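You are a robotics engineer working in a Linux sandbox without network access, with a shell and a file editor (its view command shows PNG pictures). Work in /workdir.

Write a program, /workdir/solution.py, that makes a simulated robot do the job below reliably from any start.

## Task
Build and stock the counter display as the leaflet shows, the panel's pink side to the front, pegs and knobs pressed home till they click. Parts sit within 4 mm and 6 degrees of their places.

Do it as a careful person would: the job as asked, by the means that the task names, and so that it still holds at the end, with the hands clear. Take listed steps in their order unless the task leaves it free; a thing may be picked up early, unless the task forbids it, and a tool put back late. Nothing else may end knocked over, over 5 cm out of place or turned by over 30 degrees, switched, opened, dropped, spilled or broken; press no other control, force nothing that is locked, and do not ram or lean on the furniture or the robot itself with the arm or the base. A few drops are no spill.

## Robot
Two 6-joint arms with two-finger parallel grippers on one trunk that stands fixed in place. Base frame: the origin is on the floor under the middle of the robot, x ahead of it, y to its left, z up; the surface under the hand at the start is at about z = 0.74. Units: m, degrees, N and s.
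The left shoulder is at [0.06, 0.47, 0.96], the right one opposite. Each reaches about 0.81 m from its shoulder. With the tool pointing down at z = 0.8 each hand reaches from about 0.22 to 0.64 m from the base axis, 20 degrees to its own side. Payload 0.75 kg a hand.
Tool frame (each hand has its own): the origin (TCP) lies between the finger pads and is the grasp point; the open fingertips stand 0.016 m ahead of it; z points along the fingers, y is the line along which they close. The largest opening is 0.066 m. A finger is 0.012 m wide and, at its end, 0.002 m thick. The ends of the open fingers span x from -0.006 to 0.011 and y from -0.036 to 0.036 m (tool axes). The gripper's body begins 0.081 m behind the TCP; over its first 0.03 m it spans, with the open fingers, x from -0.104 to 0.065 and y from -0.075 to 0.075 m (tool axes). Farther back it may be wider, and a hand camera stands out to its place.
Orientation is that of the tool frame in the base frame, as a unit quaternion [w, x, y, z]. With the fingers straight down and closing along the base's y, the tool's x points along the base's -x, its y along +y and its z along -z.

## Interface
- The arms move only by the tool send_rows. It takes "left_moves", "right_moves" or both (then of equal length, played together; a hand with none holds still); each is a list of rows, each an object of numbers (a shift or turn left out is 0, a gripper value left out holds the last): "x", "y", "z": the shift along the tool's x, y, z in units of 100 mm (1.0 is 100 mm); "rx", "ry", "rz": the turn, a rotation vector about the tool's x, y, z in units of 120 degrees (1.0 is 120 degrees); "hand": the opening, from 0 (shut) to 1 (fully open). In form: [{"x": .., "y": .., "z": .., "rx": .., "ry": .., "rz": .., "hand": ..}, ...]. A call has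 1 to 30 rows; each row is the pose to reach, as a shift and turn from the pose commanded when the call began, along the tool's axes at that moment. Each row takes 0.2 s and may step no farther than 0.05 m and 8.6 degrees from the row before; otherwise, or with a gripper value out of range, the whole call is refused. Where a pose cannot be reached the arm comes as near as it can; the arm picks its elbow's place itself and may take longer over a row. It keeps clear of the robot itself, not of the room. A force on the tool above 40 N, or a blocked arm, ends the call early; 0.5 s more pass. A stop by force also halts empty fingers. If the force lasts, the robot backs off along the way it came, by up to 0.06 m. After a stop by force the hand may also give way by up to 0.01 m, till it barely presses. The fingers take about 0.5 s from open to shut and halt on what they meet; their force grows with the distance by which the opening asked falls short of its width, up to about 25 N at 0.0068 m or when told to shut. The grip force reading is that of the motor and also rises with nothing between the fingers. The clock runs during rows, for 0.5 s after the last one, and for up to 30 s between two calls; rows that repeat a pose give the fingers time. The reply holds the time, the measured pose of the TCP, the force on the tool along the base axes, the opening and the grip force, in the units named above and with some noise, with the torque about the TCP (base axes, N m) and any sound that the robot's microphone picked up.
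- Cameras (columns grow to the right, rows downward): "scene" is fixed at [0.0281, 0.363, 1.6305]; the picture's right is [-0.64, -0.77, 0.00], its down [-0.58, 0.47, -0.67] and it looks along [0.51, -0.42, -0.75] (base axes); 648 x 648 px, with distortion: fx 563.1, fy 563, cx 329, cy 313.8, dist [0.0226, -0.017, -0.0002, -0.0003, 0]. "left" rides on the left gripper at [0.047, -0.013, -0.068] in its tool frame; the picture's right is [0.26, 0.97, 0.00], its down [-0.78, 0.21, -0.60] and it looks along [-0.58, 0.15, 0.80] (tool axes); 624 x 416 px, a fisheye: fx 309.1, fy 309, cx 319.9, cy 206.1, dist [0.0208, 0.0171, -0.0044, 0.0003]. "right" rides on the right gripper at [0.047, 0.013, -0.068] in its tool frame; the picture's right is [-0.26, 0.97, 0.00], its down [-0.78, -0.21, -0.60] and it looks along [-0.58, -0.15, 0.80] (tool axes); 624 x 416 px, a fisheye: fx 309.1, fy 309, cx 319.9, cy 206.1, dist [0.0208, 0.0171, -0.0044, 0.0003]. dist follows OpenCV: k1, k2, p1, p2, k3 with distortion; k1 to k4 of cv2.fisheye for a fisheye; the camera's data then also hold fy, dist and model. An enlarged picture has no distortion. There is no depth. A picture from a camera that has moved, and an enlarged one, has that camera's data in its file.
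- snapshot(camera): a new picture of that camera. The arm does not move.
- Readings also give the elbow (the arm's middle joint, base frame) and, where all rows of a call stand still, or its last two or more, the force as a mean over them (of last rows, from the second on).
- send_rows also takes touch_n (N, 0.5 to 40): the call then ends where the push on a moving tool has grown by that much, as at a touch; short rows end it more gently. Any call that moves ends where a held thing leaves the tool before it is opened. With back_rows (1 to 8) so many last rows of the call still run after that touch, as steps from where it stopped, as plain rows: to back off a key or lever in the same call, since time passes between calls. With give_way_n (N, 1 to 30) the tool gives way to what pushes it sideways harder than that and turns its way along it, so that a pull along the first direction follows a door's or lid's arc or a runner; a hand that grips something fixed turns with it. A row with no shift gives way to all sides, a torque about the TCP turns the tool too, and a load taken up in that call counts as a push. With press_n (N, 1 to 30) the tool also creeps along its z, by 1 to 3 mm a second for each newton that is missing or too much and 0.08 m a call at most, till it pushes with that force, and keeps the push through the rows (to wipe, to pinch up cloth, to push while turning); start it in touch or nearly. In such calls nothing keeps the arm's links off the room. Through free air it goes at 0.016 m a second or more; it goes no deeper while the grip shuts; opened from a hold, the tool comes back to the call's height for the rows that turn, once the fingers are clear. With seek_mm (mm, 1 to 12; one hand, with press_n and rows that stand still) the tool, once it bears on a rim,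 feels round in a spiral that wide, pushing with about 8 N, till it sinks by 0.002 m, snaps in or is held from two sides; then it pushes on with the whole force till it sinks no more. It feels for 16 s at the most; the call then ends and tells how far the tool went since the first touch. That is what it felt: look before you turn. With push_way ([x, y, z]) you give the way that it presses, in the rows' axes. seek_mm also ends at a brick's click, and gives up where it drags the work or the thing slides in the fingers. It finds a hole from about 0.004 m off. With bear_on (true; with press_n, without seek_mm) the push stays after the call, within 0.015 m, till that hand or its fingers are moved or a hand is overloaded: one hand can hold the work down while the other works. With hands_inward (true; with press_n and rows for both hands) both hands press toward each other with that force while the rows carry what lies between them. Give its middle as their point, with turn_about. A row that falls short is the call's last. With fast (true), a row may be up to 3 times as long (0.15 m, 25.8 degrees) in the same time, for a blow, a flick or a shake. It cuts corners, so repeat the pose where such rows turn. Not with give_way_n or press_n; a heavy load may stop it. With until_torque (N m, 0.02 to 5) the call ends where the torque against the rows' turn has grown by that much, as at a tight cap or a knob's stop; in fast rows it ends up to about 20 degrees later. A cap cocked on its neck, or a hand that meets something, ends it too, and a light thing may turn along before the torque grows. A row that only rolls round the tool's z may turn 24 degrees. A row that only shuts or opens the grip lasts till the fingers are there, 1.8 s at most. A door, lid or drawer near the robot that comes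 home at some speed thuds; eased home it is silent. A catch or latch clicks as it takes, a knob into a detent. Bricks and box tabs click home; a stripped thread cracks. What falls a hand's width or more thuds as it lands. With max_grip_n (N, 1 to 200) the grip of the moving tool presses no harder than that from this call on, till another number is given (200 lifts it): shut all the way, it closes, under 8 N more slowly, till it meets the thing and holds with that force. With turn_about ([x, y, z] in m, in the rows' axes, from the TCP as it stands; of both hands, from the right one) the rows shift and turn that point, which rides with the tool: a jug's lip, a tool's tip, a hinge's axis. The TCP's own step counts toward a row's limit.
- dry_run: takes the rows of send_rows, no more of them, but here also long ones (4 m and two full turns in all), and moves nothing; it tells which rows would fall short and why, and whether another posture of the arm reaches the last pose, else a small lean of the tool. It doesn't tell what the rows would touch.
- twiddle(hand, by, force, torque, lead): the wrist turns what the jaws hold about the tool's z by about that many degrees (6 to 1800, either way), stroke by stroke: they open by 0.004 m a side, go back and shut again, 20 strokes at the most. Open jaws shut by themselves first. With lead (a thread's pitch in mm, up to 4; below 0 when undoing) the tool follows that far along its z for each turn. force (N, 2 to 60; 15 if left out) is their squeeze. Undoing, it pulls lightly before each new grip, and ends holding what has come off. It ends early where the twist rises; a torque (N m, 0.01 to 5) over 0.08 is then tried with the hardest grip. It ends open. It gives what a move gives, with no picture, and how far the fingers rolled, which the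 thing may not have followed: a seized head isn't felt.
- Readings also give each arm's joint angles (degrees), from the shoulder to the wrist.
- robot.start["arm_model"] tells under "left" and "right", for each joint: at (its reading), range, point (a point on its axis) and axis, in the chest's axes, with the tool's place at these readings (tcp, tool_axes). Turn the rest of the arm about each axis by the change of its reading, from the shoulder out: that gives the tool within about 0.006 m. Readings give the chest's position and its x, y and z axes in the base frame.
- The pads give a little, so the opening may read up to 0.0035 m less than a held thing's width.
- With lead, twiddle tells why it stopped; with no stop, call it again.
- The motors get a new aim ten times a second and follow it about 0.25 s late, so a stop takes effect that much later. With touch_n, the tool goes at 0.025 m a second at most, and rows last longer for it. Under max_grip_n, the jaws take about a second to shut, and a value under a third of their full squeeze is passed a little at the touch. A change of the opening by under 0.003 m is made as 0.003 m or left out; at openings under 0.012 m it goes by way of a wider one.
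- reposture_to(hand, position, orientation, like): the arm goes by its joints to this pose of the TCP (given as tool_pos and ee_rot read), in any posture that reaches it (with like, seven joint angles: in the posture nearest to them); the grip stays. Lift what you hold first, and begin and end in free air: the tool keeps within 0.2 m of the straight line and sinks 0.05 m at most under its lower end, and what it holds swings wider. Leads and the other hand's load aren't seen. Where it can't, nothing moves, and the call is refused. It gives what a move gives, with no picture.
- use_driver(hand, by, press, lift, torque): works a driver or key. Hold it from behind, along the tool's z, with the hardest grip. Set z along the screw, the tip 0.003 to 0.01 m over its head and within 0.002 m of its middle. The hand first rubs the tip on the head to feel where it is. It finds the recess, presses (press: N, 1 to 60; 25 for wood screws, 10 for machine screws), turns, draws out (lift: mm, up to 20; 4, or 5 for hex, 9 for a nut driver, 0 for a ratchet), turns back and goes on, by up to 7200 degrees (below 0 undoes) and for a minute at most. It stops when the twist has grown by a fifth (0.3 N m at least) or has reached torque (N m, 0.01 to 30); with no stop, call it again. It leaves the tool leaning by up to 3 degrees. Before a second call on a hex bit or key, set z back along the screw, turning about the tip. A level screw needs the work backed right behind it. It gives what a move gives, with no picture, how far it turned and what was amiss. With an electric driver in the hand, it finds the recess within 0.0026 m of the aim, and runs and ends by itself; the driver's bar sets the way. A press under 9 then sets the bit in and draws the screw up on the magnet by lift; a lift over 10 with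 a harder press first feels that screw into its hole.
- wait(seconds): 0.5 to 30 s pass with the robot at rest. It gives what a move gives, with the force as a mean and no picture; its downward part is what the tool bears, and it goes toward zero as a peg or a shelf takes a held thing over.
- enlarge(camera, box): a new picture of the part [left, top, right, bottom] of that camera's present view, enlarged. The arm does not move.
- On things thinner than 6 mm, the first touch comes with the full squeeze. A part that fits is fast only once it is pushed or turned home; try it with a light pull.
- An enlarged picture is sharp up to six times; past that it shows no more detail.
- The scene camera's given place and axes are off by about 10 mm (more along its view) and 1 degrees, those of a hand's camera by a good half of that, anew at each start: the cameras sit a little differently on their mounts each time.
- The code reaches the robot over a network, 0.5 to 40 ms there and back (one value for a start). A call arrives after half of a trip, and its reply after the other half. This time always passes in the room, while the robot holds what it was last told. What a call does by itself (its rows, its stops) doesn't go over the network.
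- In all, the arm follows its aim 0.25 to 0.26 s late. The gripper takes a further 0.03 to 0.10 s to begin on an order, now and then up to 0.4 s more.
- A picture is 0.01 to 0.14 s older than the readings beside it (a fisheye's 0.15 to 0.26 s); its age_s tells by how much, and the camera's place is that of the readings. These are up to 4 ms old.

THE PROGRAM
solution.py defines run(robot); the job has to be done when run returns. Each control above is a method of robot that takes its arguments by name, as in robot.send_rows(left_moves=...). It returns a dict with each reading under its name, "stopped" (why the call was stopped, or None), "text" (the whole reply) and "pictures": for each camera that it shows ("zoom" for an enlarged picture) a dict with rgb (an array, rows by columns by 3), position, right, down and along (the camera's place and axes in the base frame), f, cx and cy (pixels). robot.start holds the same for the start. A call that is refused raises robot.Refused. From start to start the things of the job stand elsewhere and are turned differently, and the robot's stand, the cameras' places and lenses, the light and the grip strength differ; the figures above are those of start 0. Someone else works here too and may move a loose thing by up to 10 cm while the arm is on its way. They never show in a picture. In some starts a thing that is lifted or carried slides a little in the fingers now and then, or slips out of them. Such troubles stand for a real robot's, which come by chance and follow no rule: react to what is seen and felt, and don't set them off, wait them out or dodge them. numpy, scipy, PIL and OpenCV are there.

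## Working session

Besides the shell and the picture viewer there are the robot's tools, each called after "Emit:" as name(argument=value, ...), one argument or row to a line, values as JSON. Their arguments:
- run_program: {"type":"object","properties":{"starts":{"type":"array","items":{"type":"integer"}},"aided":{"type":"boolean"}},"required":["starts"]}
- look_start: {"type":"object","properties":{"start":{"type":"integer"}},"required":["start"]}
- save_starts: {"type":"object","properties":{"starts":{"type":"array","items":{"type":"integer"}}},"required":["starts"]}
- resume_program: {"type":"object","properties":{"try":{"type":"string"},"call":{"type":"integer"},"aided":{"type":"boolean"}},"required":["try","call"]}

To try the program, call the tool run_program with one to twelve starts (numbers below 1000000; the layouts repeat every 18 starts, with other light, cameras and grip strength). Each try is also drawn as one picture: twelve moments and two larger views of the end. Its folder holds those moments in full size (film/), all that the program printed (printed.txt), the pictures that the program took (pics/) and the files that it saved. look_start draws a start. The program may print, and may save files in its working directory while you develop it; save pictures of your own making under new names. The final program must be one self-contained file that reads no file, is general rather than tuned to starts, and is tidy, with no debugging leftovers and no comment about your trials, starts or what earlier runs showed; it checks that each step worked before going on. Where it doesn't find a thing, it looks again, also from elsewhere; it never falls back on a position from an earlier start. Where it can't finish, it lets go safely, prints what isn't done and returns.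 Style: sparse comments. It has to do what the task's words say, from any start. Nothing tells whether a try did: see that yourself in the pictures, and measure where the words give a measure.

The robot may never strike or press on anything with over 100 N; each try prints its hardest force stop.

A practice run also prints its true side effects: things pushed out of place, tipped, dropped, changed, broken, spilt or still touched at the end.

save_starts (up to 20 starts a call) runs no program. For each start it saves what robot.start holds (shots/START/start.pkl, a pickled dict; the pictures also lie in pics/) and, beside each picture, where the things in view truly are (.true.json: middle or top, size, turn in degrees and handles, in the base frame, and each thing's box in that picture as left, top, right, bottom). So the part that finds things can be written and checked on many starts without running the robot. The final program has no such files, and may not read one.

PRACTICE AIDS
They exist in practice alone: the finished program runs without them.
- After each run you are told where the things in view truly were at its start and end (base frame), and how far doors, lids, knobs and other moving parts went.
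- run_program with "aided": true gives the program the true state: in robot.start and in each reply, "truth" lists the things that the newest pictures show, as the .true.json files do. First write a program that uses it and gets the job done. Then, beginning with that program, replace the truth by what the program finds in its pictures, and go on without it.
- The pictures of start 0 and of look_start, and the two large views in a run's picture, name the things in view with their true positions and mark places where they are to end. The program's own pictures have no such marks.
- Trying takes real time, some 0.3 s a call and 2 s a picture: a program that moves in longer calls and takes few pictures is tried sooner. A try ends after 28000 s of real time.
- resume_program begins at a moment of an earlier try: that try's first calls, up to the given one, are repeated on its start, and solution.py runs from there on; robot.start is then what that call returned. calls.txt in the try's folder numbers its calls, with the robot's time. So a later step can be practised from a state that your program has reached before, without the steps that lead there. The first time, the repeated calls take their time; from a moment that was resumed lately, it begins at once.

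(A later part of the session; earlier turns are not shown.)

```bash
cd /workdir; cat src/11_mating.py src/12_build.py
```

```text
# ---------------------------------------------------------------- putting one part into another

class Fit:
    """How a part goes home, in mm: its pose there and the way in, both in the first host's frame; the travel
    from the first touch to home, and how much of it shows that the part has entered; the part's leading points."""

    def __init__(self, part, hosts, seat, way, depth, bite, *points, rolls=(0,), spare=0.0, sway=0.0,
                 capture=0.004):
        self.part, self.hosts, self.way = part, hosts, way
        self.seat = pose(seat[:3, 3] * MM, seat[:3, :3])
        self.depth, self.bite, self.points = depth * MM, bite * MM, np.array(points) * MM
        self.rolls = pose(rotation=spin(2, np.array(rolls) * DEG))  # the turns about its own axis that make no odds
        self.spare = spare  # how far short of home it may be let go, to slide the rest by itself
        self.sway = sway  # how far the first host may rock back when it is touched
        self.capture = capture  # how far aside the part may be and still go in

    def frame(self):
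        return self.hosts[0].pose

    @property
    def forward(self):
        return self.frame()[:3, :3] @ self.way

    @property
    def home(self):
        return self.frame() @ self.seat

    def place(self, gap):
        """The part's pose in the room, `gap` short of the first touch."""
        return shifted(self.home, -(self.depth + gap) * self.forward)

    def tool(self, gap):
        return self.place(gap) @ inv(self.part.local)

    def span(self, gap):
        """The poses at which the part may be let go, and the shift from there to `gap` short of the first touch."""
        return self.place(self.spare - self.depth) @ self.rolls, (self.spare - self.depth - gap) * self.forward

    def mouths(self):
        return apply(self.place(0), self.points)

    def gaps(self):
        return (self.mouths() - apply(self.part.pose, self.points)) @ self.forward

    def aside(self):
        return apply(self.part.pose, self.points) - self.mouths() + np.outer(self.gaps(), self.forward)

    def short(self):
        """How far the part still is from home."""
        return self.gaps().max() + self.depth


class Grooves(Fit):
    """A fit between two posts, in the axes of the base, from the middle between the posts' tops."""

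    def frame(self):
        first, second, base = (host.pose for host in self.hosts)
        along = second[:3, 3] - first[:3, 3]
        return frame((first + second)[:3, 3] / 2, base[:3, 2], np.cross(base[:3, 2], along))


class Fitter(Dragger):
    """Guides a held part home under the eyes of both hands."""

    def holder(self, part):
        return next((arm for arm in self.arms if arm.load is part), None)

    def fetch(self, fit, grasps, bonus, opening, thickness, lift, gap, doubt, radius=None):
        """Takes a part up in a way that suits its place, unless it is in a hand already."""
        part, arm = fit.part, self.holder(fit.part)
        if not arm:
            arm, grasp, _ = self.choose_with_room(part, grasps, bonus, opening, lift * Z, *fit.span(gap))
            self.approach(arm, part, grasp, opening, doubt, radius)
            self.clasp(arm, part, grasp, thickness)
            self.lift(arm, lift)
        return arm

    def shake(self, arm, shift, twist):
        """Allows for the load having moved in the fingers."""
        self.check_hold(arm)
        arm.load.loosen(variances(np.array([1, 0.3, 1]) * shift, np.array([0.6, 1, 0.4]) * twist), arm.tool.pose @ pose(TIP))

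    def spot(self, shot, body, doubts, about=None):
        """Fits a body to a shot, with more doubt each time that it isn't there. False if the shot belies it."""
        before = self.belief.save()
        for doubt in doubts:
            body.loosen(doubt, about)
            found = self.study(shot, body, 0.55)
            if found is None or found[0] >= 0.55:
                return True
            self.belief.restore(before)
        return False

    def find_in_hand(self, arm, shots):
        """Measures how the load sits in the fingers, in which it may have slid or swung."""
        part, tool, before = arm.load, arm.tool.pose, self.belief.save()
        down = -Z + tool[2, 1] * tool[:3, 1]
        best = (0.0, before)
        for slid, shift, twist in [(0, 1.5, 2), (0, 4, 10)] + [(slid, 5, 6) for slid in np.arange(0.01, 0.06, 0.01)]:
            part.local = inv(tool) @ shifted(part.pose, slid * down)
            if part.shape.distance(apply(inv(part.local), TIP[None] - 0.008 * Z))[0] < 0.012:
                self.shake(arm, shift, twist)
                good, share = self.review(part, shots, 0.45)
                if share > 0.5 and good * share > 1.04 * best[0]:
                    best = (good * share, self.belief.save())
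            self.belief.restore(before)
        self.belief.restore(best[1])
        return best[0] > 0

    def regard(self, arm, fit):
        """Finds the hosts and the load again in whole pictures. Returns whether the load was seen."""
        shot = self.shoot(self.other(arm).camera)
        if not self.spot(shot, self.base, (level(3, 1), level(20, 6))):
            raise Lost(self.base)
        for host in fit.hosts:
            host is self.base or self.study(shot, host)
        seen = self.find_in_hand(arm, [shot, self.shoot(arm.camera)])
        self.report(fit, "regarded")
        return seen

    def present(self, arm, fit, gap, rate, near=0.12, far=0.22):
        """Holds the load before its place, and brings the other hand's camera to where it sees both."""
        other = self.other(arm)
        fit.seat[:3, :3] = (inv(fit.frame()) @ self.best_target(arm, *fit.span(gap)))[:3, :3]
        self.make_way(arm, fit.tool(gap))
        self.travel(arm, fit.tool(gap))
        self.check_hold(arm)
        arm.way_out = fit.tool(gap)
        end = fit.tool(fit.spare - fit.depth)
        ahead = arm.solve(np.array([fit.tool(0), end, backed(end, STAND_OFF)]))[0]
        points = np.vstack([fit.mouths(), apply(fit.part.pose, fit.points)])
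        for _ in range(2):
            self.travel(other, self.vantage(other, points, rate, near, far, ahead=ahead))
            if self.regard(arm, fit):
                return
            rate = functools.partial(lambda old, ways: old(ways) + RNG.normal(size=len(ways)), rate)
        raise Trouble(f"the {fit.part.name} is not to be seen in the hand")

    def compare(self, arm, fit, radius=0.03, both=False):
        """Measures the load against its hosts in enlarged pictures of its leading points."""
        cameras = [self.other(arm).camera] + [arm.camera] * both
        fit.hosts[0].loosen(variances(0, fit.sway * np.array([250, 25, 80])), self.base.pose @ pose(SOCKET_V * MM * Y))
        for camera, point in itertools.product(cameras, fit.points):
            gap = np.clip(fit.gaps().mean(), 0, 0.04)
            shot = self.shoot(camera, apply(fit.place(gap / 2), point), radius + gap / 2)
            seen = [self.study(shot, body, 0.45) for body in (*fit.hosts, fit.part)]
            if camera is cameras[0] and any(found and found[0] < 0.3 for found in seen):
                if not self.regard(arm, fit):
                    raise Trouble(f"the {fit.part.name} is not to be seen in the hand")
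                break
        self.report(fit, "seen")

    def report(self, fit, words):
        print("  >", words, fit.part.name, "aside", fmt(fit.aside() / MM), "gaps", fmt(fit.gaps() / MM), "sd", fmt(np.sqrt(np.diag(fit.part.doubt(fit.hosts[0], fit.points[0]))) / MM, 2), "tilt", fmt(offset(fit.place(0), fit.part.pose)[3:] / DEG))

    def enter(self, arm, fit, tolerance, both):
        """Leads the load into the mouth of its place, and tries again where it lands on the rim."""
        for attempt in range(10):
            if fit.gaps().min() < 0.008:
                self.line(arm, shifted(arm.tool.pose, (fit.gaps().min() - 0.012) * fit.forward), 0.008)
            elif fit.gaps().min() > 0.016:
                self.line(arm, fit.tool(0.013), 0.008)
            self.ease(arm, fit.tool(0.006 + fit.sway * (attempt > 0)))
            self.shake(arm, 0.2, 0.3)
            self.compare(arm, fit, both=both)
            if norm(fit.aside()).max() > 0.008 or fit.gaps().min() < 0.001:
                continue
            for gap in (0.0035, 0.002, 0.003, 0.002):
                self.ease(arm, fit.tool(gap))
                self.report(fit, "eased")
                if norm(fit.aside()).max() < tolerance:
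                    break
            self.ease(arm, fit.tool(-min(fit.bite + 0.003 + fit.sway, fit.depth)), 0.0015, learn=0)
            self.report(fit, "pecked")
            self.shake(arm, 0.7, 0.7)
            self.compare(arm, fit)
            if fit.gaps().max() < -fit.bite and norm(fit.aside()).max() < fit.capture:
                return
        raise Trouble(f"the {fit.part.name} does not go in")

    def drive(self, arm, fit, forces, close=1.0 * MM):
        """Slides an entered load home, and pushes harder each time that it stays short."""
        while fit.short() > fit.spare + 0.03:
            before = fit.short()
            self.line(arm, fit.tool(max(before - 0.045, fit.spare + 0.02) - fit.depth), 0.006)
            self.shake(arm, 0.7, 0.7)
            self.compare(arm, fit, 0.06)
            if fit.short() > before - 0.005:
                break
        spares = np.arange(0, fit.spare + 1e-6, 0.002)
        joints = arm.solve(np.array([fit.tool(spare - fit.depth) for spare in spares]))[0]
        spare = spares[np.argmax(np.r_[self.clearance(arm, joints[:-1], 0.02, alone=True) > 0.005, True])] if fit.spare else 0
        for force in forces:
            self.ease(arm, fit.tool(spare - fit.depth - 0.001), 0.003, force * fit.forward, 0)
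            self.report(fit, "pushed")
            self.shake(arm, 0.7, 0.7)
            self.compare(arm, fit, 0.05)
            if fit.short() < spare + close:
                return
        raise Trouble(f"the {fit.part.name} does not go home")

    def press(self, arm, fit, most):
        """Pushes an entered load harder and harder till it clicks; what takes it may give a little."""
        self.heard, start, force, gone = "", arm.tool.pose, 2.0, 0.0
        while force <= most and gone < fit.depth + 0.012:
            self.ease(arm, shifted(start, (gone + 0.0015) * fit.forward), 0.003, force * fit.forward, 0)
            before, gone = gone, (arm.tool.pose - start)[:3, 3] @ fit.forward
            print("  > press", force, fmt((arm.tool.pose - start)[:3, 3] / MM), self.peek("base"), self.peek("panel"))
            self.shake(arm, 0.7, 0.7)
            self.compare(arm, fit)
            if "click" in self.heard:
                return
            force += 2 * (gone < before + 0.001)
        raise Trouble(f"the {fit.part.name} does not click")

    def seated(self, fit, doubt, arms, leeway=2.5 * MM):
        """Whether one of the hands' cameras sees a part at its place; if so, it is noted there."""
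        for arm in arms:
            fit.part.put(fit.home, doubt, self.base)
            fit.part.loosen(variances(2 * Z, 0), pose(fit.part.position, alignment(Z, fit.forward)))
            shot = self.shoot(arm.camera, fit.part.position, max(0.045, 1.3 * fit.part.shape.radius()))
            seen = [self.study(shot, body) for body in (*fit.hosts, fit.part)][-1]
            print("  > left", fit.part.name, seen, twist(offset(fit.home, fit.part.pose)))
            if seen and seen[0] > 0.55 and abs(fit.short()) < leeway:
                fit.part.put(fit.home, doubt, self.base)
                return True
        return False

    def leave(self, arm, fit, doubt, opening=None):
        """Lets go of a part at its place, and checks that it stays there."""
        arm.way_out = None
        self.relax(arm)
        self.release(arm, opening=opening)
        if not self.seated(fit, doubt, [self.other(arm), arm]):
            raise Lost(fit.part)

# ---------------------------------------------------------------- building the display

SLOT_DEPTH, SLOT_SWING = 0.014, 0.8 * DEG / MM
TRIES = 6


def post_grasps():
    """Grasps from either side of a post, and a bonus for low ones across the plain faces."""
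    height, tilt = grid(np.arange(-150, -9, 20), np.arange(-70, 71, 10) * DEG).T
    grasps, bonus = [], []
    for closing, along, lead, toll in ((Y, X, 3, 0), (X, Y, 7, 0.3)):
        ways = np.outer(np.sin(tilt), along) - np.outer(np.cos(tilt), Z)
        points = 3.85 * X + np.outer(height, Z) + np.outer(lead * np.sign(tilt), along)
        grasps.append(pinches(points * MM, closing, ways))
        bonus.append(np.tile(-4 * MM * height - toll, 2))
    return np.concatenate(grasps), np.concatenate(bonus)


def sheet_grasps(places, depth):
    """Pinches on a sheet's top edge. Where the sheet is too far away, the fingers lean across it and it swings
    in line with them as it leaves its rack. Gives the grasps before and after that, and their bonus."""
    u, tilt, swing = grid(places, np.arange(-44, 45, 4) * DEG, np.arange(0, 46, 1.5) * DEG).T
    ways = np.outer(np.sin(tilt), X) - np.outer(np.cos(tilt), Z)
    tips = (np.outer(u, X) - depth * Z) * MM
    held = pinches(tips, Y, ways)
    wedge = 5 * np.cos(swing) + (depth / np.cos(tilt) + 5 * abs(np.tan(tilt))) * np.sin(swing)
    closings = np.outer(np.cos(swing), Y) - np.sin(swing)[:, None] * ways
    taken = pinches(tips + (wedge[:, None] / 2 * closings - 2.5 * Y) * MM, closings,
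                    np.cos(swing)[:, None] * ways + np.outer(np.sin(swing), Y))
    return taken, held, np.tile(-15 * swing - tilt ** 2 - 0.02 * abs(u), 2)


def peg_grasps():
    """Fingers across the middle of the rod, where they fit between the rails of its rack."""
    tilt, roll = grid(np.arange(-10, 31, 5) * DEG, np.arange(-16, 17, 8) * DEG).T
    ways = np.outer(np.sin(tilt), Z) - np.outer(np.cos(tilt), Y)
    grasps = pinches((1.5 * ways - (0, 2.2, 23.7)) * MM, X, ways)
    return pose(rotation=spin(2, np.tile(roll, 2))) @ grasps, np.tile(-3 * (tilt - 0.1) ** 2 - 4 * roll ** 2, 2)


def card_grasps():
    """Pinches on a card's faces, beside its hole."""
    side, tilt = grid((-1, 1), np.arange(-10, 56, 5) * DEG).T
    ways = -np.outer(side * np.sin(tilt), X) - np.outer(np.cos(tilt), Z)
    return pinches((np.outer(side, 16 * X) + 3 * Z) * MM, Y, ways), np.tile(-tilt ** 2, 2)


def from_height(height, toward=np.zeros(3)):
    """Rates the directions to a camera by their rise, and by how they agree with another one."""
    return lambda ways: ways @ toward - 6 * (ways[:, 2] - height) ** 2


class Builder(Fitter):
    """The steps of the leaflet."""

    def stand_post(self, post, side):
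        seat = pose((side * (SOCKET_U + TENON_X), SOCKET_V, POST_HEIGHT), spin(2, np.pi * (side > 0)))
        fit = Fit(post, [self.base], seat, -Z, TENON_LENGTH, 3.5, (TENON_X, 0, -POST_HEIGHT - TENON_LENGTH))
        arm = self.fetch(fit, *post_grasps(), 0.038, 0.023, 0.07, 0.054, level(2, 4, 0.5, 0.5))
        self.present(arm, fit, 0.05, from_height(0.5))
        self.enter(arm, fit, 0.8 * MM, True)
        self.drive(arm, fit, (1, 4, 8))
        self.leave(arm, fit, variances(0.2, 0.15))

    def draw_out(self, arm, foot, most):
        """Pulls a sheet up and along its slot. As the slot lets it lean further, the wrist draws its top back, so
        that it is nearly in line with the fingers when it comes free. The outstretched elbow stays as it is."""
        start, name = arm.tool.pose, arm.load.name
        swings = pose(TIP) @ pose(rotation=spin(0, np.arange(-30, 30, 0.1) * DEG)) @ pose(-TIP)
        along = -0.9 * (start[:3, 2] @ foot[:3, 0]) * foot[:3, 0]
        upright, height, lean = start, 0.0, 0.0
        for _ in range(30):
            rise = (apply(arm.tool.pose, TIP) - apply(upright, TIP))[2]
            if rise > 2.3 * SLOT_DEPTH:
                return
            height = min(height + (0.002 if rise < 1.3 * SLOT_DEPTH else 0.006), rise + 0.028)
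            lean = np.clip(SLOT_SWING * (rise - 0.004), lean, most)
            upright = foot @ turn(lean * X) @ inv(foot) @ start
            q = arm.solve(shifted(upright @ swings, rise * Z + (rise + 0.002) * along))[0]
            q = q[abs(q[:, 2] - arm.joints[2]).argmin()]
            way = np.sign(q - arm.joints) * (abs(q - arm.joints) > HARDLY)
            q[2], way[1:3] = arm.joints[2], (-1, -0.55)
            pull = 1.0 + 450 * (height - rise)
            self.send(arm, [arm.rest(q) + way * arm.play(q) + arm.give(q, pull * Z)])
            print("  > pull", round(pull, 1), round(lean / DEG, 1), fmt((apply(arm.tool.pose, TIP) - apply(start, TIP)) / MM), arm.width, fmt(arm.force, 0), self.peek(name))
            self.check_hold(arm)
        self.line(arm, start, 0.006)
        self.release(arm)
        raise Trouble(f"the {name} did not come up")

    def peek(self, name):
        return ""

    def take_sheet(self, sheet, height, fit):
        """Tips a sheet towards the robot if it leans away, pinches it and draws it out of its rack."""
        taken, held, bonus = sheet_grasps((-20, -10, 0, 10, 20), 11.5)
        top, opening = pose(height * MM * Z), 0.05
        rest, most = (3 * DEG, 11 * DEG) if sheet is self.panel else (1 * DEG, 0)
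        for _ in range(3):
            foot = standing(*apply(sheet.pose, -top[:3, 3]), bearing(sheet.pose[:3, 0]))
            lean = min(offset(foot, sheet.pose)[3] + 0.008 / top[2, 3], rest)
            near, goal = (foot @ turn(angle * X) @ top for angle in (lean, rest))
            arm, grasp, k = self.choose_with_room(sheet, inv(sheet.pose) @ near @ taken, bonus, opening,
                                                  0.03 * Z - 0.2 * top[2, 3] * foot[:3, 1], *fit.span(0.04), held)
            self.approach(arm, sheet, grasp, opening, level(2, 0.5, 0.3, 0.5), None, 1.3 * MM)
            self.clasp(arm, sheet, grasp, 0.005, 0.025)
            if norm((goal - near)[:3, 3]) < 0.004:
                break
            self.line(arm, shifted(arm.tool.pose, (goal - near)[:3, 3]), 0.006)
            self.release(arm)
            sheet.put(goal, variances(np.array([2, 1, 1]), np.array([3, 0.2, 0.5])), about=foot)
            if not self.sight(arm.camera, sheet):
                raise Lost(sheet)
        else:
            raise Trouble(f"the {sheet.name} leans away")
        self.draw_out(arm, foot, most)
        self.lift(arm, 0.025)
        sheet.local = inv(held[k])
        self.shake(arm, 2, 3)
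        self.report(fit, "taken")
        return arm

    def slide_sheet(self, sheet, bottom, height):
        seat = pose((0, 0, bottom + height - POST_HEIGHT))
        fit = Grooves(sheet, [*self.posts, self.base], seat, -Z, POST_HEIGHT - bottom, 4.5,
                      (-136, 0, -height), (136, 0, -height), spare=0.012)
        arm = self.holder(sheet) or self.take_sheet(sheet, height, fit)
        fit.spare *= 2.5
        self.present(arm, fit, 0.026, from_height(0.35, -self.base.pose[:3, 1]), 0.2, 0.3)
        self.enter(arm, fit, 1.0 * MM, False)
        self.drive(arm, fit, (1, 3, 6), 2 * MM)
        self.leave(arm, fit, variances(0.4, 0.2), 0.02)

    def plant_peg(self, peg, u):
        fit = Fit(peg, [self.panel], frame((u, -2.5, -HOLE_DROP), Y, Z), Y, STUB, -1.5, (0, 0, STUB),
                  rolls=range(-60, 61, 15), sway=0.004, capture=0.0012)
        arm = self.fetch(fit, *peg_grasps(), 0.024, 0.010, 0.03, 0.02, variances(2.5, np.array([1.5, 2, 0])), 0.04)
        self.present(arm, fit, 0.02, from_height(0.25, self.base.pose[:3, :3] @ (-2, -2, 0)))
        self.enter(arm, fit, 0.6 * MM, True)
        self.press(arm, fit, 20)
        self.leave(arm, fit, variances(0.2, 0.5))

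    def hang_card(self, card, peg, u):
        seat = pose((u, -2.5 - CARD_OUT, -HOLE_DROP))
        fit = Fit(card, [self.panel, peg], seat, Y, 53 - CARD_OUT, 9, (0, 0, 0))
        arm = self.fetch(fit, *card_grasps(), 0.026, 0.002, 0.035, 0.02, level(1.5, 2, 2, 0.5), 0.05)
        self.present(arm, fit, 0.02, from_height(0.25, self.base.pose[:3, :3] @ (-1.5, -2.5, 0)))
        self.enter(arm, fit, 0.9 * MM, False)
        fit.seat[2, 3] -= 2.5 * MM
        self.drive(arm, fit, (0, 0, 1), 2.5 * MM)
        self.leave(arm, fit, variances(1, 3), 0.016)

    def place_tub(self, tub, u):
        fit = Fit(tub, [self.base], pose((u, WELL_V, TUB_HEIGHT - WELL_DEPTH)), -Z, WELL_DEPTH, 4, (0, 0, -TUB_HEIGHT),
                  rolls=range(0, 360, 20))
        arm = self.holder(tub) or self.take_round(tub, *fit.span(0.03))
        self.present(arm, fit, 0.02, from_height(0.5, -self.base.pose[:3, 1]), 0.14, 0.28)
        self.enter(arm, fit, 0.9 * MM, False)
        self.drive(arm, fit, (1, 3), 1.5 * MM)
        self.leave(arm, fit, variances(0.7, 0.5))

    def recover(self, trouble):
        for arm in self.arms:
            if arm.load:
                self.check_hold(arm)
            if arm.load and arm.way_out is not None:
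                self.line(arm, arm.way_out, 0.006)
            arm.way_out = None
        if isinstance(trouble, Lost):
            self.search(trouble.body)
        elif not self.base_placed(1.3):
            for arm in self.arms:
                self.park(arm)
            self.bring_base()

    def persist(self, step, *parts):
        """Does a step, and sets things right and tries again where it goes wrong."""
        trouble = None
        for _ in range(TRIES):
            try:
                if trouble:
                    self.recover(trouble)
                return step(*parts)
            except Trouble as new:
                trouble = new
                print(trouble)
        raise trouble
```

```bash
cd /workdir; cat src/10_base.py; cat dev/harness.py dev/lib.py dev/dry.py dev/t6.py dev/t7.py
```

```text
# ---------------------------------------------------------------- bringing the base within reach

WORK = np.array([0.36, -0.01, -90 * DEG])  # where both arms reach all of the display
DRAG, DRAG_RADIUS = 13.0, 0.094  # the table's friction on the base, and its mean lever
LATTICE = np.array([0.015, 0.015, 7.5 * DEG])
TUB_OPENING, KNOB_OPENING = 0.056, 0.042


def round_grasps(depth, tilts):
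    """Grasps across an upright round thing, and a bonus for the upright ones."""
    azimuth, tilt = grid(np.arange(0, 180, 12) * DEG, np.array(tilts) * DEG).T
    grasps = pinches(-depth * Z, heading(azimuth + np.pi / 2), leaning(azimuth, tilt))
    return grasps, np.tile(-0.8 * tilt ** 2, 2)


def base_handles():
    """Pinches on the walls of the wells and sockets: a tool pose in the base's frame, the wall's thickness, a toll."""
    walls = [((u, WELL_V, -7.5), Y, 31, (-36, -20, 0, 20, 36), 0) for u in (-37.5, 37.5)]
    walls += [((u, -68.5, -7.5), X, 13, (-36, -20, 0, 20, 36), 0) for u in WELLS[::2]]
    walls += [((u, SOCKET_V, -4.5), Y, 15.3, (-18, 18), 4) for u in (-157.4, 157.4)]
    for point, along, width, tilts, toll in walls:
        for tilt in np.array(tilts) * DEG:
            for grasp in pinches((np.array([point]) - along * point[2] * np.sin(tilt) * (0.5 if toll else 1)) * MM,
                                 np.cross(along, Z), along * np.sin(tilt) - Z * np.cos(tilt)):
                yield grasp, width * MM, toll + 3 * (1 - np.cos(tilt))


def base_pose(state):
    return pose(state * [1, 1, 0] + (TABLE + BASE_HEIGHT * MM) * Z, spin(2, state[..., 2]))


def state_of(place):
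    return np.r_[place[:2, 3], bearing(place[:3, 0])]


def drag_wrench(move, lever):
    """The force and the torque at a handle, `lever` away from the middle, for a move (x, y, yaw) of the base."""
    scale = DRAG / norm(move * [1, 1, DRAG_RADIUS])[..., None]
    force = scale * move * [1, 1, 0]
    return force, scale * move * [0, 0, DRAG_RADIUS ** 2] - np.cross(lever * [1, 1, 0], force)


@contextlib.contextmanager
def hidden(bodies):
    """Leaves the bodies out of what is known of the room for a while."""
    for body in bodies:
        body.known = False
    try:
        yield
    finally:
        for body in bodies:
            body.known = True


class Dragger(Handler):
    """Clears the way, and slides and turns the base to where it can be built on."""

    def base_state(self):
        return state_of(self.base.pose)

    def mounted(self):
        return [body for body in self.things if body.parent is self.base]

    def base_lattice(self):
        """The cells, states and room of the free places for the base; the first is where it stands."""
        cells = grid(np.arange(-26, 12), np.arange(-16, 17), np.arange(48))
        cells = cells[np.argsort(cells.any(1), kind="stable")]
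        states = self.base_state() + cells * LATTICE
        inside = (abs(states[:, :2] - (0.5, -0.05)) < (0.2, 0.16)).all(1) | (abs(cells[:, :2]) < 2).all(1)
        cells, states = cells[inside], states[inside]
        rim = np.array([(u, v, -30) for u, v in grid(np.linspace(-165, 165, 23), np.linspace(-75, 75, 11))
                        if abs(u) == 165 or abs(v) == 75]) * MM
        flat = grid(MAP_X, MAP_Y, [TABLE + 0.004])[:, None]
        chart = self.gaps(flat, 0.0, [self.base, *self.tubs, *self.knobs, *self.mounted()], floor=-1).reshape(len(MAP_X), -1)
        room = []
        for some in np.array_split(states, 40):
            at = ((apply(base_pose(some), rim)[..., :2] - (MAP_X[0], MAP_Y[0])) / CELL).astype(np.float32)
            room += list(cv2.remap(chart.astype(np.float32), at[..., 1], at[..., 0], cv2.INTER_LINEAR).min(1))
        free = np.array(room) > min(0.012, room[0] - 0.002)
        return cells[free], states[free], np.array(room)[free]

    def base_way(self, pinch_torque):
        """The cheapest chain of strokes (arm, grasp, wall, states) that brings the base to its place."""
        cells, states, room = self.base_lattice()
        moves = np.array([m for m in grid(*[(-1, 0, 1)] * 3) if m.any()])
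        lengths = norm(moves * [1, 1, 0.8]).astype(np.float32)
        index = np.full((60, 60, 48), len(cells))
        index[tuple(cells.T)] = np.arange(len(cells))
        after = np.array([index[tuple(((cells + m) % index.shape).T)] for m in moves])
        options, tolls, torques = [], [], []
        others = [body for body in self.things + self.fixtures if body not in self.mounted()]
        for arm, (grasp, wall, toll) in itertools.product(self.arms, base_handles()):
            hand = arm.hand_beads(wall + 0.013)
            near = apply(self.base.pose @ np.array([grasp, backed(grasp, STAND_OFF)]), hand[:, :3])
            if arm.load or self.gaps(near, hand[:, 3], others, floor=-1).min() < 0.008:
                continue
            tools = base_pose(states) @ grasp
            fits = (arm.solve(tools)[1] > 0.1) & (apply(tools, arm.palm[-8:, :3])[..., 0].min(1) > PLATFORM_X + 0.01)
            fits[fits] = arm.solve(backed(tools[fits], STAND_OFF))[1] > 0.04
            if fits.any():
                lever = spin(2, states[0, 2] + np.arange(48) * LATTICE[2]) @ grasp[:3, 3]
                torque = abs(drag_wrench(moves[:, None] * LATTICE, lever)[1][..., 2])
                options.append((arm, grasp, wall))
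                torques.append(np.where(torque < pinch_torque, 2 * torque, np.inf))
                tolls.append(np.where(fits, 1 + 0.02 / np.clip(room, 0.003, 0.05) + toll, np.inf))
        if not options:
            return None
        tolls, torques = np.array(tolls, np.float32), np.array(torques, np.float32)
        away = norm(np.column_stack([states[:, :2] - WORK[:2], wrap(states[:, 2] - WORK[2])]) / LATTICE)
        barred = np.column_stack([np.where(np.isinf(tolls), tolls, 0), np.full(len(options), np.inf, np.float32)])
        left = barred + np.r_[np.where(away < 1.8, 8 * away, np.inf), 0].astype(np.float32)
        for _ in range(150):
            before = left.copy()
            for m, length in enumerate(lengths):
                onward = length * (tolls + torques[:, m, cells[:, 2]]) + left[:, after[m]]
                np.minimum(left[:, :-1], onward, out=left[:, :-1])
            np.minimum(left, left.min(0) + barred + 18, out=left)
            if (before == left).all():
                break
        strokes, node = [], 0
        while np.isfinite(left[:, node].min()):
            k = left[:, node].argmin()
            way = [states[node]]
            while True:
                onward = lengths * (tolls[k, node] + torques[k, :, cells[node, 2]]) + left[k, after[:, node]]
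                if onward.min() > left[k, node] + 1e-3:
                    break
                way.append(way[-1] + moves[onward.argmin()] * LATTICE)
                node = after[onward.argmin(), node]
            if away[node] < 1.8 and left[:, node].min() > 8 * away[node] - 1e-3:
                goal = np.r_[WORK[:2], way[-1][2] + wrap(WORK[2] - way[-1][2])]
                return strokes + [(*options[k], np.array(way[:max(1, len(way) - 1)] + [goal]))]
            strokes.append((*options[k], np.array(way)))

    def take_round(self, body, targets, hover=0.04 * Z):
        """Picks up a tub or a knob so that it can be given one of the target poses."""
        tub = body in self.tubs
        opening = TUB_OPENING if tub else KNOB_OPENING
        grasps, bonus = round_grasps(0.018 if tub else 0.004, np.arange(-50, 51, 10))
        grasps = inv(body.pose) @ pose(body.position) @ grasps
        arm, grasp, _ = self.choose(body, grasps, bonus, opening, 0.045 * Z, targets, hover)
        self.approach(arm, body, grasp, opening, level(3, 0) if tub else variances(np.array([2, 2, 2]), 0), 0.04)
        self.clasp(arm, body, grasp, 0.041 if tub else 0.027)
        self.lift(arm, 0.045)
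        return arm

    def set_aside(self, body, swept):
        """Moves a loose part to a free place away from the base's way."""
        places = grid(np.arange(0.26, 0.47, 0.02), np.arange(-0.54, 0.39, 0.02), [TABLE + 0.004])
        places = places[(self.gaps(places[:, None], 0.0, [body], most=0.07, floor=-1) > 0.06) & (swept(places) > 0.07)]
        before_pegs = np.array([apply(peg.pose, -0.13 * Z) for peg in self.pegs])
        places = places[np.argsort(norm(places - body.position) + 0.3 * (cdist(places, before_pegs).min(1) < 0.07))[:60:5]]
        places[:, 2] = body.position[2]
        targets = np.array([pose(place, spin(2, yaw) @ body.pose[:3, :3])
                            for place in places for yaw in np.arange(-60, 61, 30) * DEG])
        arm = self.take_round(body, targets)
        way = norm(targets[:, :3, 3] - body.position)
        self.set_down(arm, self.best_target(arm, targets, 0.04 * Z, -2 * way))

    def choose_with_room(self, part, grasps, bonus, opening, lift, *rest):
        """Chooses a grasp, and first moves loose parts aside if they leave none."""
        with contextlib.suppress(Trouble):
            return self.choose(part, grasps, bonus, opening, lift, *rest)
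        loose = [body for body in self.tubs + self.knobs if body.known and not body.parent and body is not part]
        with hidden(loose):
            arm, grasp, _ = self.choose(part, grasps, bonus, opening, lift, *rest)
        centres, radii = arm.beads(arm.solve(self.pick_stations(part, grasp, lift))[0], opening)

        def swept(points):
            return np.min([cdist(points + 0.02 * Z, station) - radii for station in centres], (0, 2))

        for body in loose:
            if swept(body.position[None] - 0.03 * Z)[0] < 0.035:
                self.set_aside(body, swept)
        return self.choose(part, grasps, bonus, opening, lift, *rest)

    def stroke(self, arm, grasp, wall, states):
        """Pinches a wall of the base and leads the base through the states, as long as it follows."""
        self.approach(arm, self.base, grasp, wall + 0.013, level(2, 1))
        self.clasp(arm, self.base, grasp, wall + 0.002)
        self.base.attach(None)
        arm.load, aimed = None, states[0]
        states[1:-1] = (states[:-2] + 2 * states[1:-1] + states[2:]) / 4
        for leg in np.array_split(states[1:], int(np.ceil((len(states) - 1) / 3))) + [states[-1:]] * 2:
            now = self.base_state()
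            now[2] = aimed[2] + wrap(now[2] - aimed[2])
            slid = state_of(inv(base_pose(now)) @ arm.tool.pose @ inv(grasp))
            if abs(slid[2]) > 14 * DEG or arm.width < 0.6 * wall or norm((now - states[-1]) / LATTICE) < 0.4:
                break
            held, way = standing(*slid[:2], 0, slid[2]) @ grasp, np.vstack([now, leg])
            way = np.array([np.interp(np.arange(0, len(leg) + 0.1, 0.5), range(len(way)), column) for column in way.T]).T
            places, aimed = base_pose(way[1:]), leg[-1]
            wrench = np.hstack(drag_wrench(np.diff(way, axis=0), (places @ held - places)[:, :3, 3])) - [0, 0, 1.5, 0, 0, 0]
            went = self.follow(arm, arm.solve(places @ held)[0], wrench)
            place = base_pose(state_of(arm.tool.pose @ inv(held)))
            self.base.put(place, level(2.5, 7, 0.3, 0.5), about=pose(apply(place @ grasp, TIP)))
            seen = self.sight(arm.camera, self.base)
            print("LEG", went, seen, np.round((self.base_state() - aimed)[:2] / MM), round(wrap(self.base_state() - aimed)[2] / DEG, 1), np.round(slid / [MM, MM, DEG], 1), arm.width, arm.force)
            if not (went and seen):
                break
        self.relax(arm)
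        self.release(arm)
        self.base.loosen(level(2, 2))
        if not self.sight(arm.camera, self.base):
            raise Lost(self.base)

    def base_placed(self, leniency=1):
        miss = self.base_state() - WORK
        return norm(miss[:2]) < 0.013 * leniency and abs(wrap(miss[2])) < 4 * DEG * leniency

    def bring_base(self):
        for _ in range(14):
            if self.base_placed():
                return
            strokes = self.base_way(0.4) or self.base_way(0.9)
            if not strokes:
                break
            places = base_pose(np.vstack([stroke[-1] for stroke in strokes]))

            def swept(points):
                return self.base.shape.distance(apply(inv(places), points)).min(0)

            for body in self.tubs + self.knobs:
                if not body.parent and swept(body.position[None] - 0.01 * Z)[0] < 0.045:
                    self.set_aside(body, swept)
            self.stroke(*strokes[0])
        raise Trouble("the base is not within reach")
from lib import *
import lib,os,traceback
from log import Logged
def fmt(v,k=1): return '['+' '.join('%.*f'%(k,x) for x in np.ravel(v))+']'
def twist(t): return fmt(t[:3]/MM)+fmt(t[3:]/DEG)
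lib.fmt=fmt;lib.twist=twist
def dev(cls):
    class Dev(cls):
        quiet=False
        def identify(s,*a,**k):
            s.quiet=True
            try: return cls.identify(s,*a,**k)
            finally: s.quiet=False
        def send(s,arm,commands,hand=None,**o):
            import inspect
            q0,c0=arm.joints,arm.refine(arm.joints,arm.command);r=cls.send(s,arm,commands,hand,**o)
            with open('moves.pkl','ab') as f: pickle.dump((s.robot.n+s.robot.before,arm.side,[x.function for x in inspect.stack(0)[1:4]],q0,c0,np.array(commands),arm.joints,arm.weight(arm.joints),r,arm.load and arm.load.name,arm.drift,arm.stick),f)
            return r
        def study(s,shot,body,least=.5):
            if s.quiet: return cls.study(s,shot,body,least)
            before=inv(shot.camera.pose)@body.pose;got=[];old=lib.match
            def spy(*a):
                r=old(*a);got.append(r);return r
            lib.match=spy
            try: r=cls.study(s,shot,body,least)
            finally: lib.match=old
            n=s.robot.n+s.robot.before;os.makedirs('ov',exist_ok=True)
            if not hasattr(shot,'im'): shot.im=(np.clip(shot.view.rgb,0,1)[...,::-1]**.8*255).astype(np.uint8).copy();shot.name='ov/%04d_%03d_%s.jpg'%(n,len(os.listdir('ov')),shot.camera.name[0])
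            if got and got[0]:
                sg=got[0][5];k=shot.view.focal[0]/sg.view.focal[0]
                for u,g in zip((sg.pixels+.5)*k-.5,sg.good):
                    cv2.circle(shot.im,(int(round(u[0])),int(round(u[1]))),1,(0,255,0) if g>.4 else (0,0,255),-1)
                s.robot.note('   see',shot.name[3:-4],body.name,'%.2f %d'%r,twist(got[0][4]))
            else: s.robot.note('   see',shot.name[3:-4],body.name,'out of sight')
            cv2.imwrite(shot.name,shot.im,[cv2.IMWRITE_JPEG_QUALITY,92]);return r
    return Dev
def checkpoint(job,name):
    r=job.robot;job.robot=None;c=job.__class__;job.__class__=Finder
    for k,v in job.lenses.items():
        v.rgb=v.hsv=v.likeness=v.colour=None
    with open(name+'.pkl','wb') as f: pickle.dump((job,r.n+r.before),f)
    job.robot=r;job.__class__=c;print('CHECKPOINT',name,r.n+r.before);r.note('CHECKPOINT',name,r.n+r.before)
def reshape(job):
    fresh={'base':base_shape,'panel':panel_shape,'header':header_shape,'post':post_shape,'peg':peg_shape,'knob':knob_shape}
    for b in job.things:
        kind=b.name.split()[-1]
        b.shape=fresh[kind]() if kind in fresh else (card_shape if kind=='card' else tub_shape)(b.name.split()[0]);b.beads=b.shape.beads()
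    for a in job.arms:
        a.palm=palm_beads(a.sign)
        for k,v in (('stick',np.zeros(6)),('way_out',None),('opening',.04),('held_width',a.width)):
            if not hasattr(a,k): setattr(a,k,v)
    for b in job.fixtures: b.shape.shiny=False
    for b,n in zip(job.fixtures,('sheet rack','post rack','card rack','peg rack','knob rack')):
        if b.name=='rack': b.name=n
        if b.name=='peg rack': b.shape=rack_shape(84,13,12)
    if job.panel.parent is None and job.panel.position[0]>.7 and abs(job.panel.pose[0,2]+.03)>.03:
        h=job.header.pose;job.panel.put(standing(*apply(h,(0,.053,0))[:2],h[2,3]-.05,bearing(h[:3,0]))@turn(2*DEG*X)@pose(.132*Z),level(1,.3,.5,.5),job.header);job.panel.attach(None)
    if hasattr(job,'prepare'): job.prepare()
def begin(robot,cls,resume=None):
    robot=Logged(robot);lib.print=robot.note;cls=dev(cls)
    if resume is None: return cls(robot)
    job,n=pickle.load(open('/workdir/runs/'+resume+'.pkl','rb'));job.__class__=cls;job.robot=robot;robot.before=n;robot.n=0
    reshape(job);return job
def where(job,bodies=None):
    print(' '.join('%s%s'%(b.name[:5],np.round(b.position,3).tolist()) for b in bodies or job.things).replace(', ',','))
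def gather(job,arm,target,dirs,radii,bodies,out,near=.11,far=.2):
    for d in dirs:
        d=unit(d)
        try: job.travel(arm,job.vantage(arm,[target],lambda ways:8*ways@d,near,far,skip=bodies),hand=OPENING)
        except Trouble as e: print(e);continue
        for r in radii:
            p=job.picture(arm.camera,None if r is None else target,r)
            out.append((p,job.gains[arm.side],[inv(arm.camera.pose)@b.pose for b in bodies],arm.camera.pose))
    return out

def which(robot,names):
    """the checkpoint whose joints are those of this start"""
    def far(n):
        job=pickle.load(open('/workdir/runs/'+n+'.pkl','rb'))[0]
        return sum(abs(np.delete(robot.start[a.side+'_joint angles'],2)*DEG*a.mirror-a.joints).sum() for a in job.arms)
    return min(names,key=far)
def steps(job,todo):
    for name,f,*a in todo:
        job.robot.note('STEP',name,'t=%s'%job.robot.last.get('t'))
        try: job.persist(f,*a)
        except Exception:
            job.robot.note(traceback.format_exc());print('FAILED',name,traceback.format_exc().splitlines()[-1]);return False
        checkpoint(job,name)
    return True
lib.TRIES=2
def peeking(w):
    def tr(name):
        p=w.robot.snapshot(camera='scene');return str([[v for k,v in t.items() if k in('centre','yaw','tilt','foot_top_z')] for t in p.get('truth',[]) if name in t['name']])
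    w.__class__.peek=lambda s,name:tr(name)
import glob,pickle,sys,time,json
sys.path.insert(0,'/workdir')
for _f in sorted(glob.glob('/workdir/src/*.py')): exec(compile(open(_f).read(),_f,'exec'))
np.set_printoptions(precision=4,suppress=True,linewidth=170)
from mont import mont
def campose(p):
    u,_,v=np.linalg.svd(np.column_stack([p['right'],p['down'],p['along']]));return pose(p['position'],u@v)
def overlay(view,sights,sc=1):
    im=cv2.resize((np.clip(view.rgb,0,1)[...,::-1]*255).astype(np.uint8),None,fx=sc,fy=sc,interpolation=cv2.INTER_CUBIC)
    for s in sights:
        g=getattr(s,'good',np.ones(len(s.pixels)))
        for u,k in zip(s.pixels,g):
            x,y=np.round((u+.5)*sc-.5).astype(int)
            if 0<=x<im.shape[1]-1 and 0<=y<im.shape[0]-1: im[y:y+1+(sc>1),x:x+1+(sc>1)]=(0,255,0) if k>.4 else (0,0,255)
    return im
def refine(builder,p0,sd,groups,iters=8,reach=(6,4,3,3,2,2,2,2),verbose=True):
    """groups: dict(place,spread,shots=[(view,pre,arg,hidden)]); builder(p,arg)->list of (shape,local pose)"""
    names=list(p0);p=np.array([p0[k] for k in names],float);pi=p.copy();n=len(p);sd=np.array([sd.get(k,sd['*']) for k in names])
    for g in groups: g.setdefault('tw',np.zeros(6))
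    for it in range(iters):
        rc=reach[min(it,len(reach)-1)];cache={}
        def built(arg):
            if arg not in cache: cache[arg]=[builder(dict(zip(names,p+(1e-3*np.eye(n)[k] if k>=0 else 0))),arg) for k in range(-1,n)]
            return cache[arg]
        N=n+6*len(groups);H=np.zeros((N,N));b=np.zeros(N);H[:n,:n]=np.diag(1/sd**2);b[:n]=(pi-p)/sd**2;rs=[]
        for gi,g in enumerate(groups):
            sl=np.r_[np.arange(n),n+6*gi+np.arange(6)];Pi=np.linalg.inv(g['spread']);H[np.ix_(sl[n:],sl[n:])]+=Pi;b[sl[n:]]-=Pi@g['tw'];g['sights']=[];g['res']=[]
            for view,pre,arg,hidden in g['shots']:
                B=built(arg);ss=[]
                for j,(sh,loc) in enumerate(B[0]):
                    place=pre@g['place']@nudge(g['tw'])@loc
                    def hid(pts):
                        h=hidden(pts)
                        for k,(s2,l2) in enumerate(B[0]):
                            if k!=j:
                                I=inv(pre@g['place']@nudge(g['tw'])@l2)
                                for so in s2.solids: h|=so.blocks(apply(I,pts),I[:3,3])
                        return h
                    s=Sight(view,sh,place,hid)
                    if len(s.pixels)<8: continue
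                    f,c=s.measure(rc);eye=inv(place)[:3,3];base=s.marks[:,0];Jp=np.zeros((len(f),n))
                    for k in range(n):
                        s2,l2=B[k+1][j];m=s2.outline(eye)[0]
                        if len(m)!=len(sh.outline(eye)[0]): continue
                        d=(apply(inv(loc)@l2,m[s.index,0])-base)/1e-3
                        if abs(d).max()>.02: continue
                        Jp[:,k]=(s.across[:,:3]*d).sum(1)
                    A=np.column_stack([Jp,s.across@adjoint(inv(loc))])
                    _,gr,cn=np.unique(s.groups,return_inverse=True,return_counts=True)
                    w=c/(1+(f/(rc*.4))**2)**1.5/(.35**2*(1+cn[gr]/4))
                    H[np.ix_(sl,sl)]+=A.T@(A*w[:,None]);b[sl]+=A.T@(w*f);s.good=np.minimum(2*c,1)*(abs(f)<1);ss.append(s);rs.append(f[c>.4]);g['res'].append(f[c>.4])
                g['sights'].append(ss)
        d=np.linalg.solve(H,b);p+=d[:n]
        for gi,g in enumerate(groups): g['tw']=g['tw']+d[n+6*gi:n+6*gi+6];g['H']=H[n+6*gi:n+6*gi+6,n+6*gi:n+6*gi+6]
        r=np.concatenate(rs)
        if verbose: print(it,'med|r| %.3f in1 %.2f'%(np.median(abs(r)),(abs(r)<1).mean()),len(r))
    C=np.linalg.inv(H)
    print(' '.join('%s=%.2f(%.2f)'%(k,v,np.sqrt(C[i,i])) for i,(k,v) in enumerate(zip(names,p))))
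    return dict(zip(names,p))
nothing=lambda pts:np.zeros(len(pts),bool)
def qpose(r,side): q=r[side+'_ee_rot'];return pose(r[side+'_tool_pos'],Rotation.from_quat([q[1],q[2],q[3],q[0]]).as_matrix())
def gain_of(ps):
    c=[]
    for p in ps:
        v=View(p);g=np.stack(np.meshgrid(np.arange(.3,.7,.01),np.arange(-.5,.4,.01),[.74]),-1).reshape(-1,3)
        u=v.project(apply(inv(campose(p)),g));u=u[v.shows(u)].astype(int);k=v.rgb[u[:,1],u[:,0]];k=k[(k[:,1]>k[:,0]*1.05)&(k[:,1]>.2)];c.append(k/k[:,1:2])
    return TABLE_COLOUR/np.median(np.concatenate(c),0)
def rectify(view,place,us,vs,sc,step=10,gam=1,lab=1):
    """place: plane frame in camera; picture of the plane (u right, v up), mm"""
    U,V=np.meshgrid(np.arange(us[0],us[1],1/sc),np.arange(vs[1],vs[0],-1/sc))
    px=view.project(apply(place,np.stack([U,V,0*U],-1)*MM)).astype(np.float32)
    im=(255*np.clip(cv2.remap(view.rgb,px[...,0],px[...,1],cv2.INTER_CUBIC),0,1)[...,::-1]**gam).astype(np.uint8).copy();g=im.copy()
    for u in range(-(-us[0]//step)*step,us[1],step):
        x=int((u-us[0])*sc);cv2.line(g,(x,0),(x,9999),(255,255,0) if u else (0,0,255),1)
        if u%(step*lab)==0: cv2.putText(im,str(u),(x+1,10),0,.35,(0,255,255));cv2.putText(g,str(u),(x+1,10),0,.35,(0,255,255))
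    for v in range(-(-vs[0]//step)*step,vs[1],step):
        y=int((vs[1]-v)*sc);cv2.line(g,(0,y),(9999,y),(255,255,0) if v else (0,0,255),1)
        if v%(step*lab)==0: cv2.putText(im,str(v),(1,y-1),0,.35,(0,255,255));cv2.putText(g,str(v),(1,y-1),0,.35,(0,255,255))
    return cv2.addWeighted(im,.7,g,.3,0)
from d9 import *
from harness import fmt,twist,reshape,where
import traceback,lib
def dry(cls):
    class Dry(cls):
        rows=0;calls=0;pics=0;worst=9
        def send(s,arm,commands,hand=None,**o):
            s.calls+=1;s.rows+=len(commands)
            if hand is not None: arm.width=hand if hand>0 else getattr(s,'_thick',.01)
            return True
        def follow(s,arm,path,*a,**k):
            cls.follow(s,arm,path,*a,**k);arm.drift*=0;arm.joints=np.array(path[-1]);arm.command=arm.flange(arm.rest(arm.joints));return True
        def ease(s,arm,goal,*a,**k): arm.joints=arm.solve(goal)[0];s.calls+=1;return True
        def resume(s,arm): arm.calls=0
        def settle(s,arm,goal,*a,**k): arm.joints=arm.solve(goal)[0];return True
        def shoot(s,camera,target=None,radius=None): s.pics+=1;return Shot(None,camera,s.arms)
        def study(s,shot,body,least=.5): return .9,100
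        def clasp(s,arm,body,grasp,thickness,*a,**k): s._thick=thickness;return cls.clasp(s,arm,body,grasp,thickness,*a,**k)
    return Dry
def dry_world(k,cls):
    w=world(k,dry(cls));reshape(w);lib.print=lambda *a,**k:None
    for a in w.arms: a.joints=a.solve(aim((0.27,0.45*a.sign,1.07),0,5*DEG))[0]
    return w
def cp(name,cls):
    job,n=pickle.load(open('/workdir/runs/'+name+'.pkl','rb'));job.__class__=dry(cls);reshape(job)
    lib.print=lambda *a,**k:print(*a) if str(a[0]).startswith(('GRASP','no ','the ')) else None
    return job
from dry import *
for n in ("051_start7/panel",):
    w=cp(n,Builder);w.draw_out=lambda *a:None
    def go(f,*a):
        t0=time.time()
        try: f(*a);print('ok',round(time.time()-t0,1),[np.round(a.joints/DEG).tolist() for a in w.arms])
        except Trouble as e: print('TROUBLE',e)
    for p,u in zip(w.pegs,HOLES): go(w.plant_peg,p,u)
    for c,p,u in zip(w.cards,w.pegs,HOLES): go(w.hang_card,c,p,u)
    go(w.slide_sheet,w.header,132,50)
    for t,u in zip(w.tubs,WELLS): go(w.place_tub,t,u)
from dry import *
w=cp('051_start7/panel',Builder);a=w.right;l=w.left
np.set_printoptions(linewidth=200,suppress=True)
for tilt,flip in ((10,0),(25,0),(10,1)):
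  ways=np.array([[0,-np.cos(tilt*DEG),np.sin(tilt*DEG)]]);g=pinches((1.5*ways-(0,2.2,23.7))*MM,X,ways)[flip]
  for u in HOLES:
    row=[]
    for roll in range(-60,61,15):
        home=w.panel.pose@frame(np.array((u,-2.5,-18))*MM,Y,Z)@turn(roll*DEG*Z)
        q,s=a.solve(home@g)
        room=w.clearance(a,q,.024,None,[],True)
        if s<.05 or room<.002: row.append('      -       ');continue
        a.joints,a.width=q,.01
        du,t=grid(np.arange(-40,41,10),np.arange(-60,61,10)*DEG).T
        ws=np.outer(np.sin(t),X)-np.outer(np.cos(t),Z)
        gs=w.panel.pose@pinches((np.outer(u+du,X)-8*Z)*MM,Y,ws);du=np.tile(du,2);t=np.tile(t,2)
        st=np.stack([gs,backed(gs,.03)],1);ql,sl=l.solve(st)
        r1=w.clearance(l,ql.reshape(-1,6),.02,None,[w.panel],True).reshape(sl.shape).min(1)
        r2=w.clearance(l,ql.reshape(-1,6),.02,None,w.things).reshape(sl.shape).min(1)
        ok=(sl.min(1)>.1)&(r1>.004)&(ql[:,0,2]>40*DEG)
        sc=np.where(ok,np.minimum(r2,.025)/MM-.3*abs(du),-99);k=sc.argmax()
        row.append('%3d:%3d,%3d,%3d'%(q[2]/DEG,r2[k]/MM,du[k],t[k]/DEG) if ok.any() else '   none       ')
    print(tilt,flip,'%4d'%u,'|'.join(row))
```

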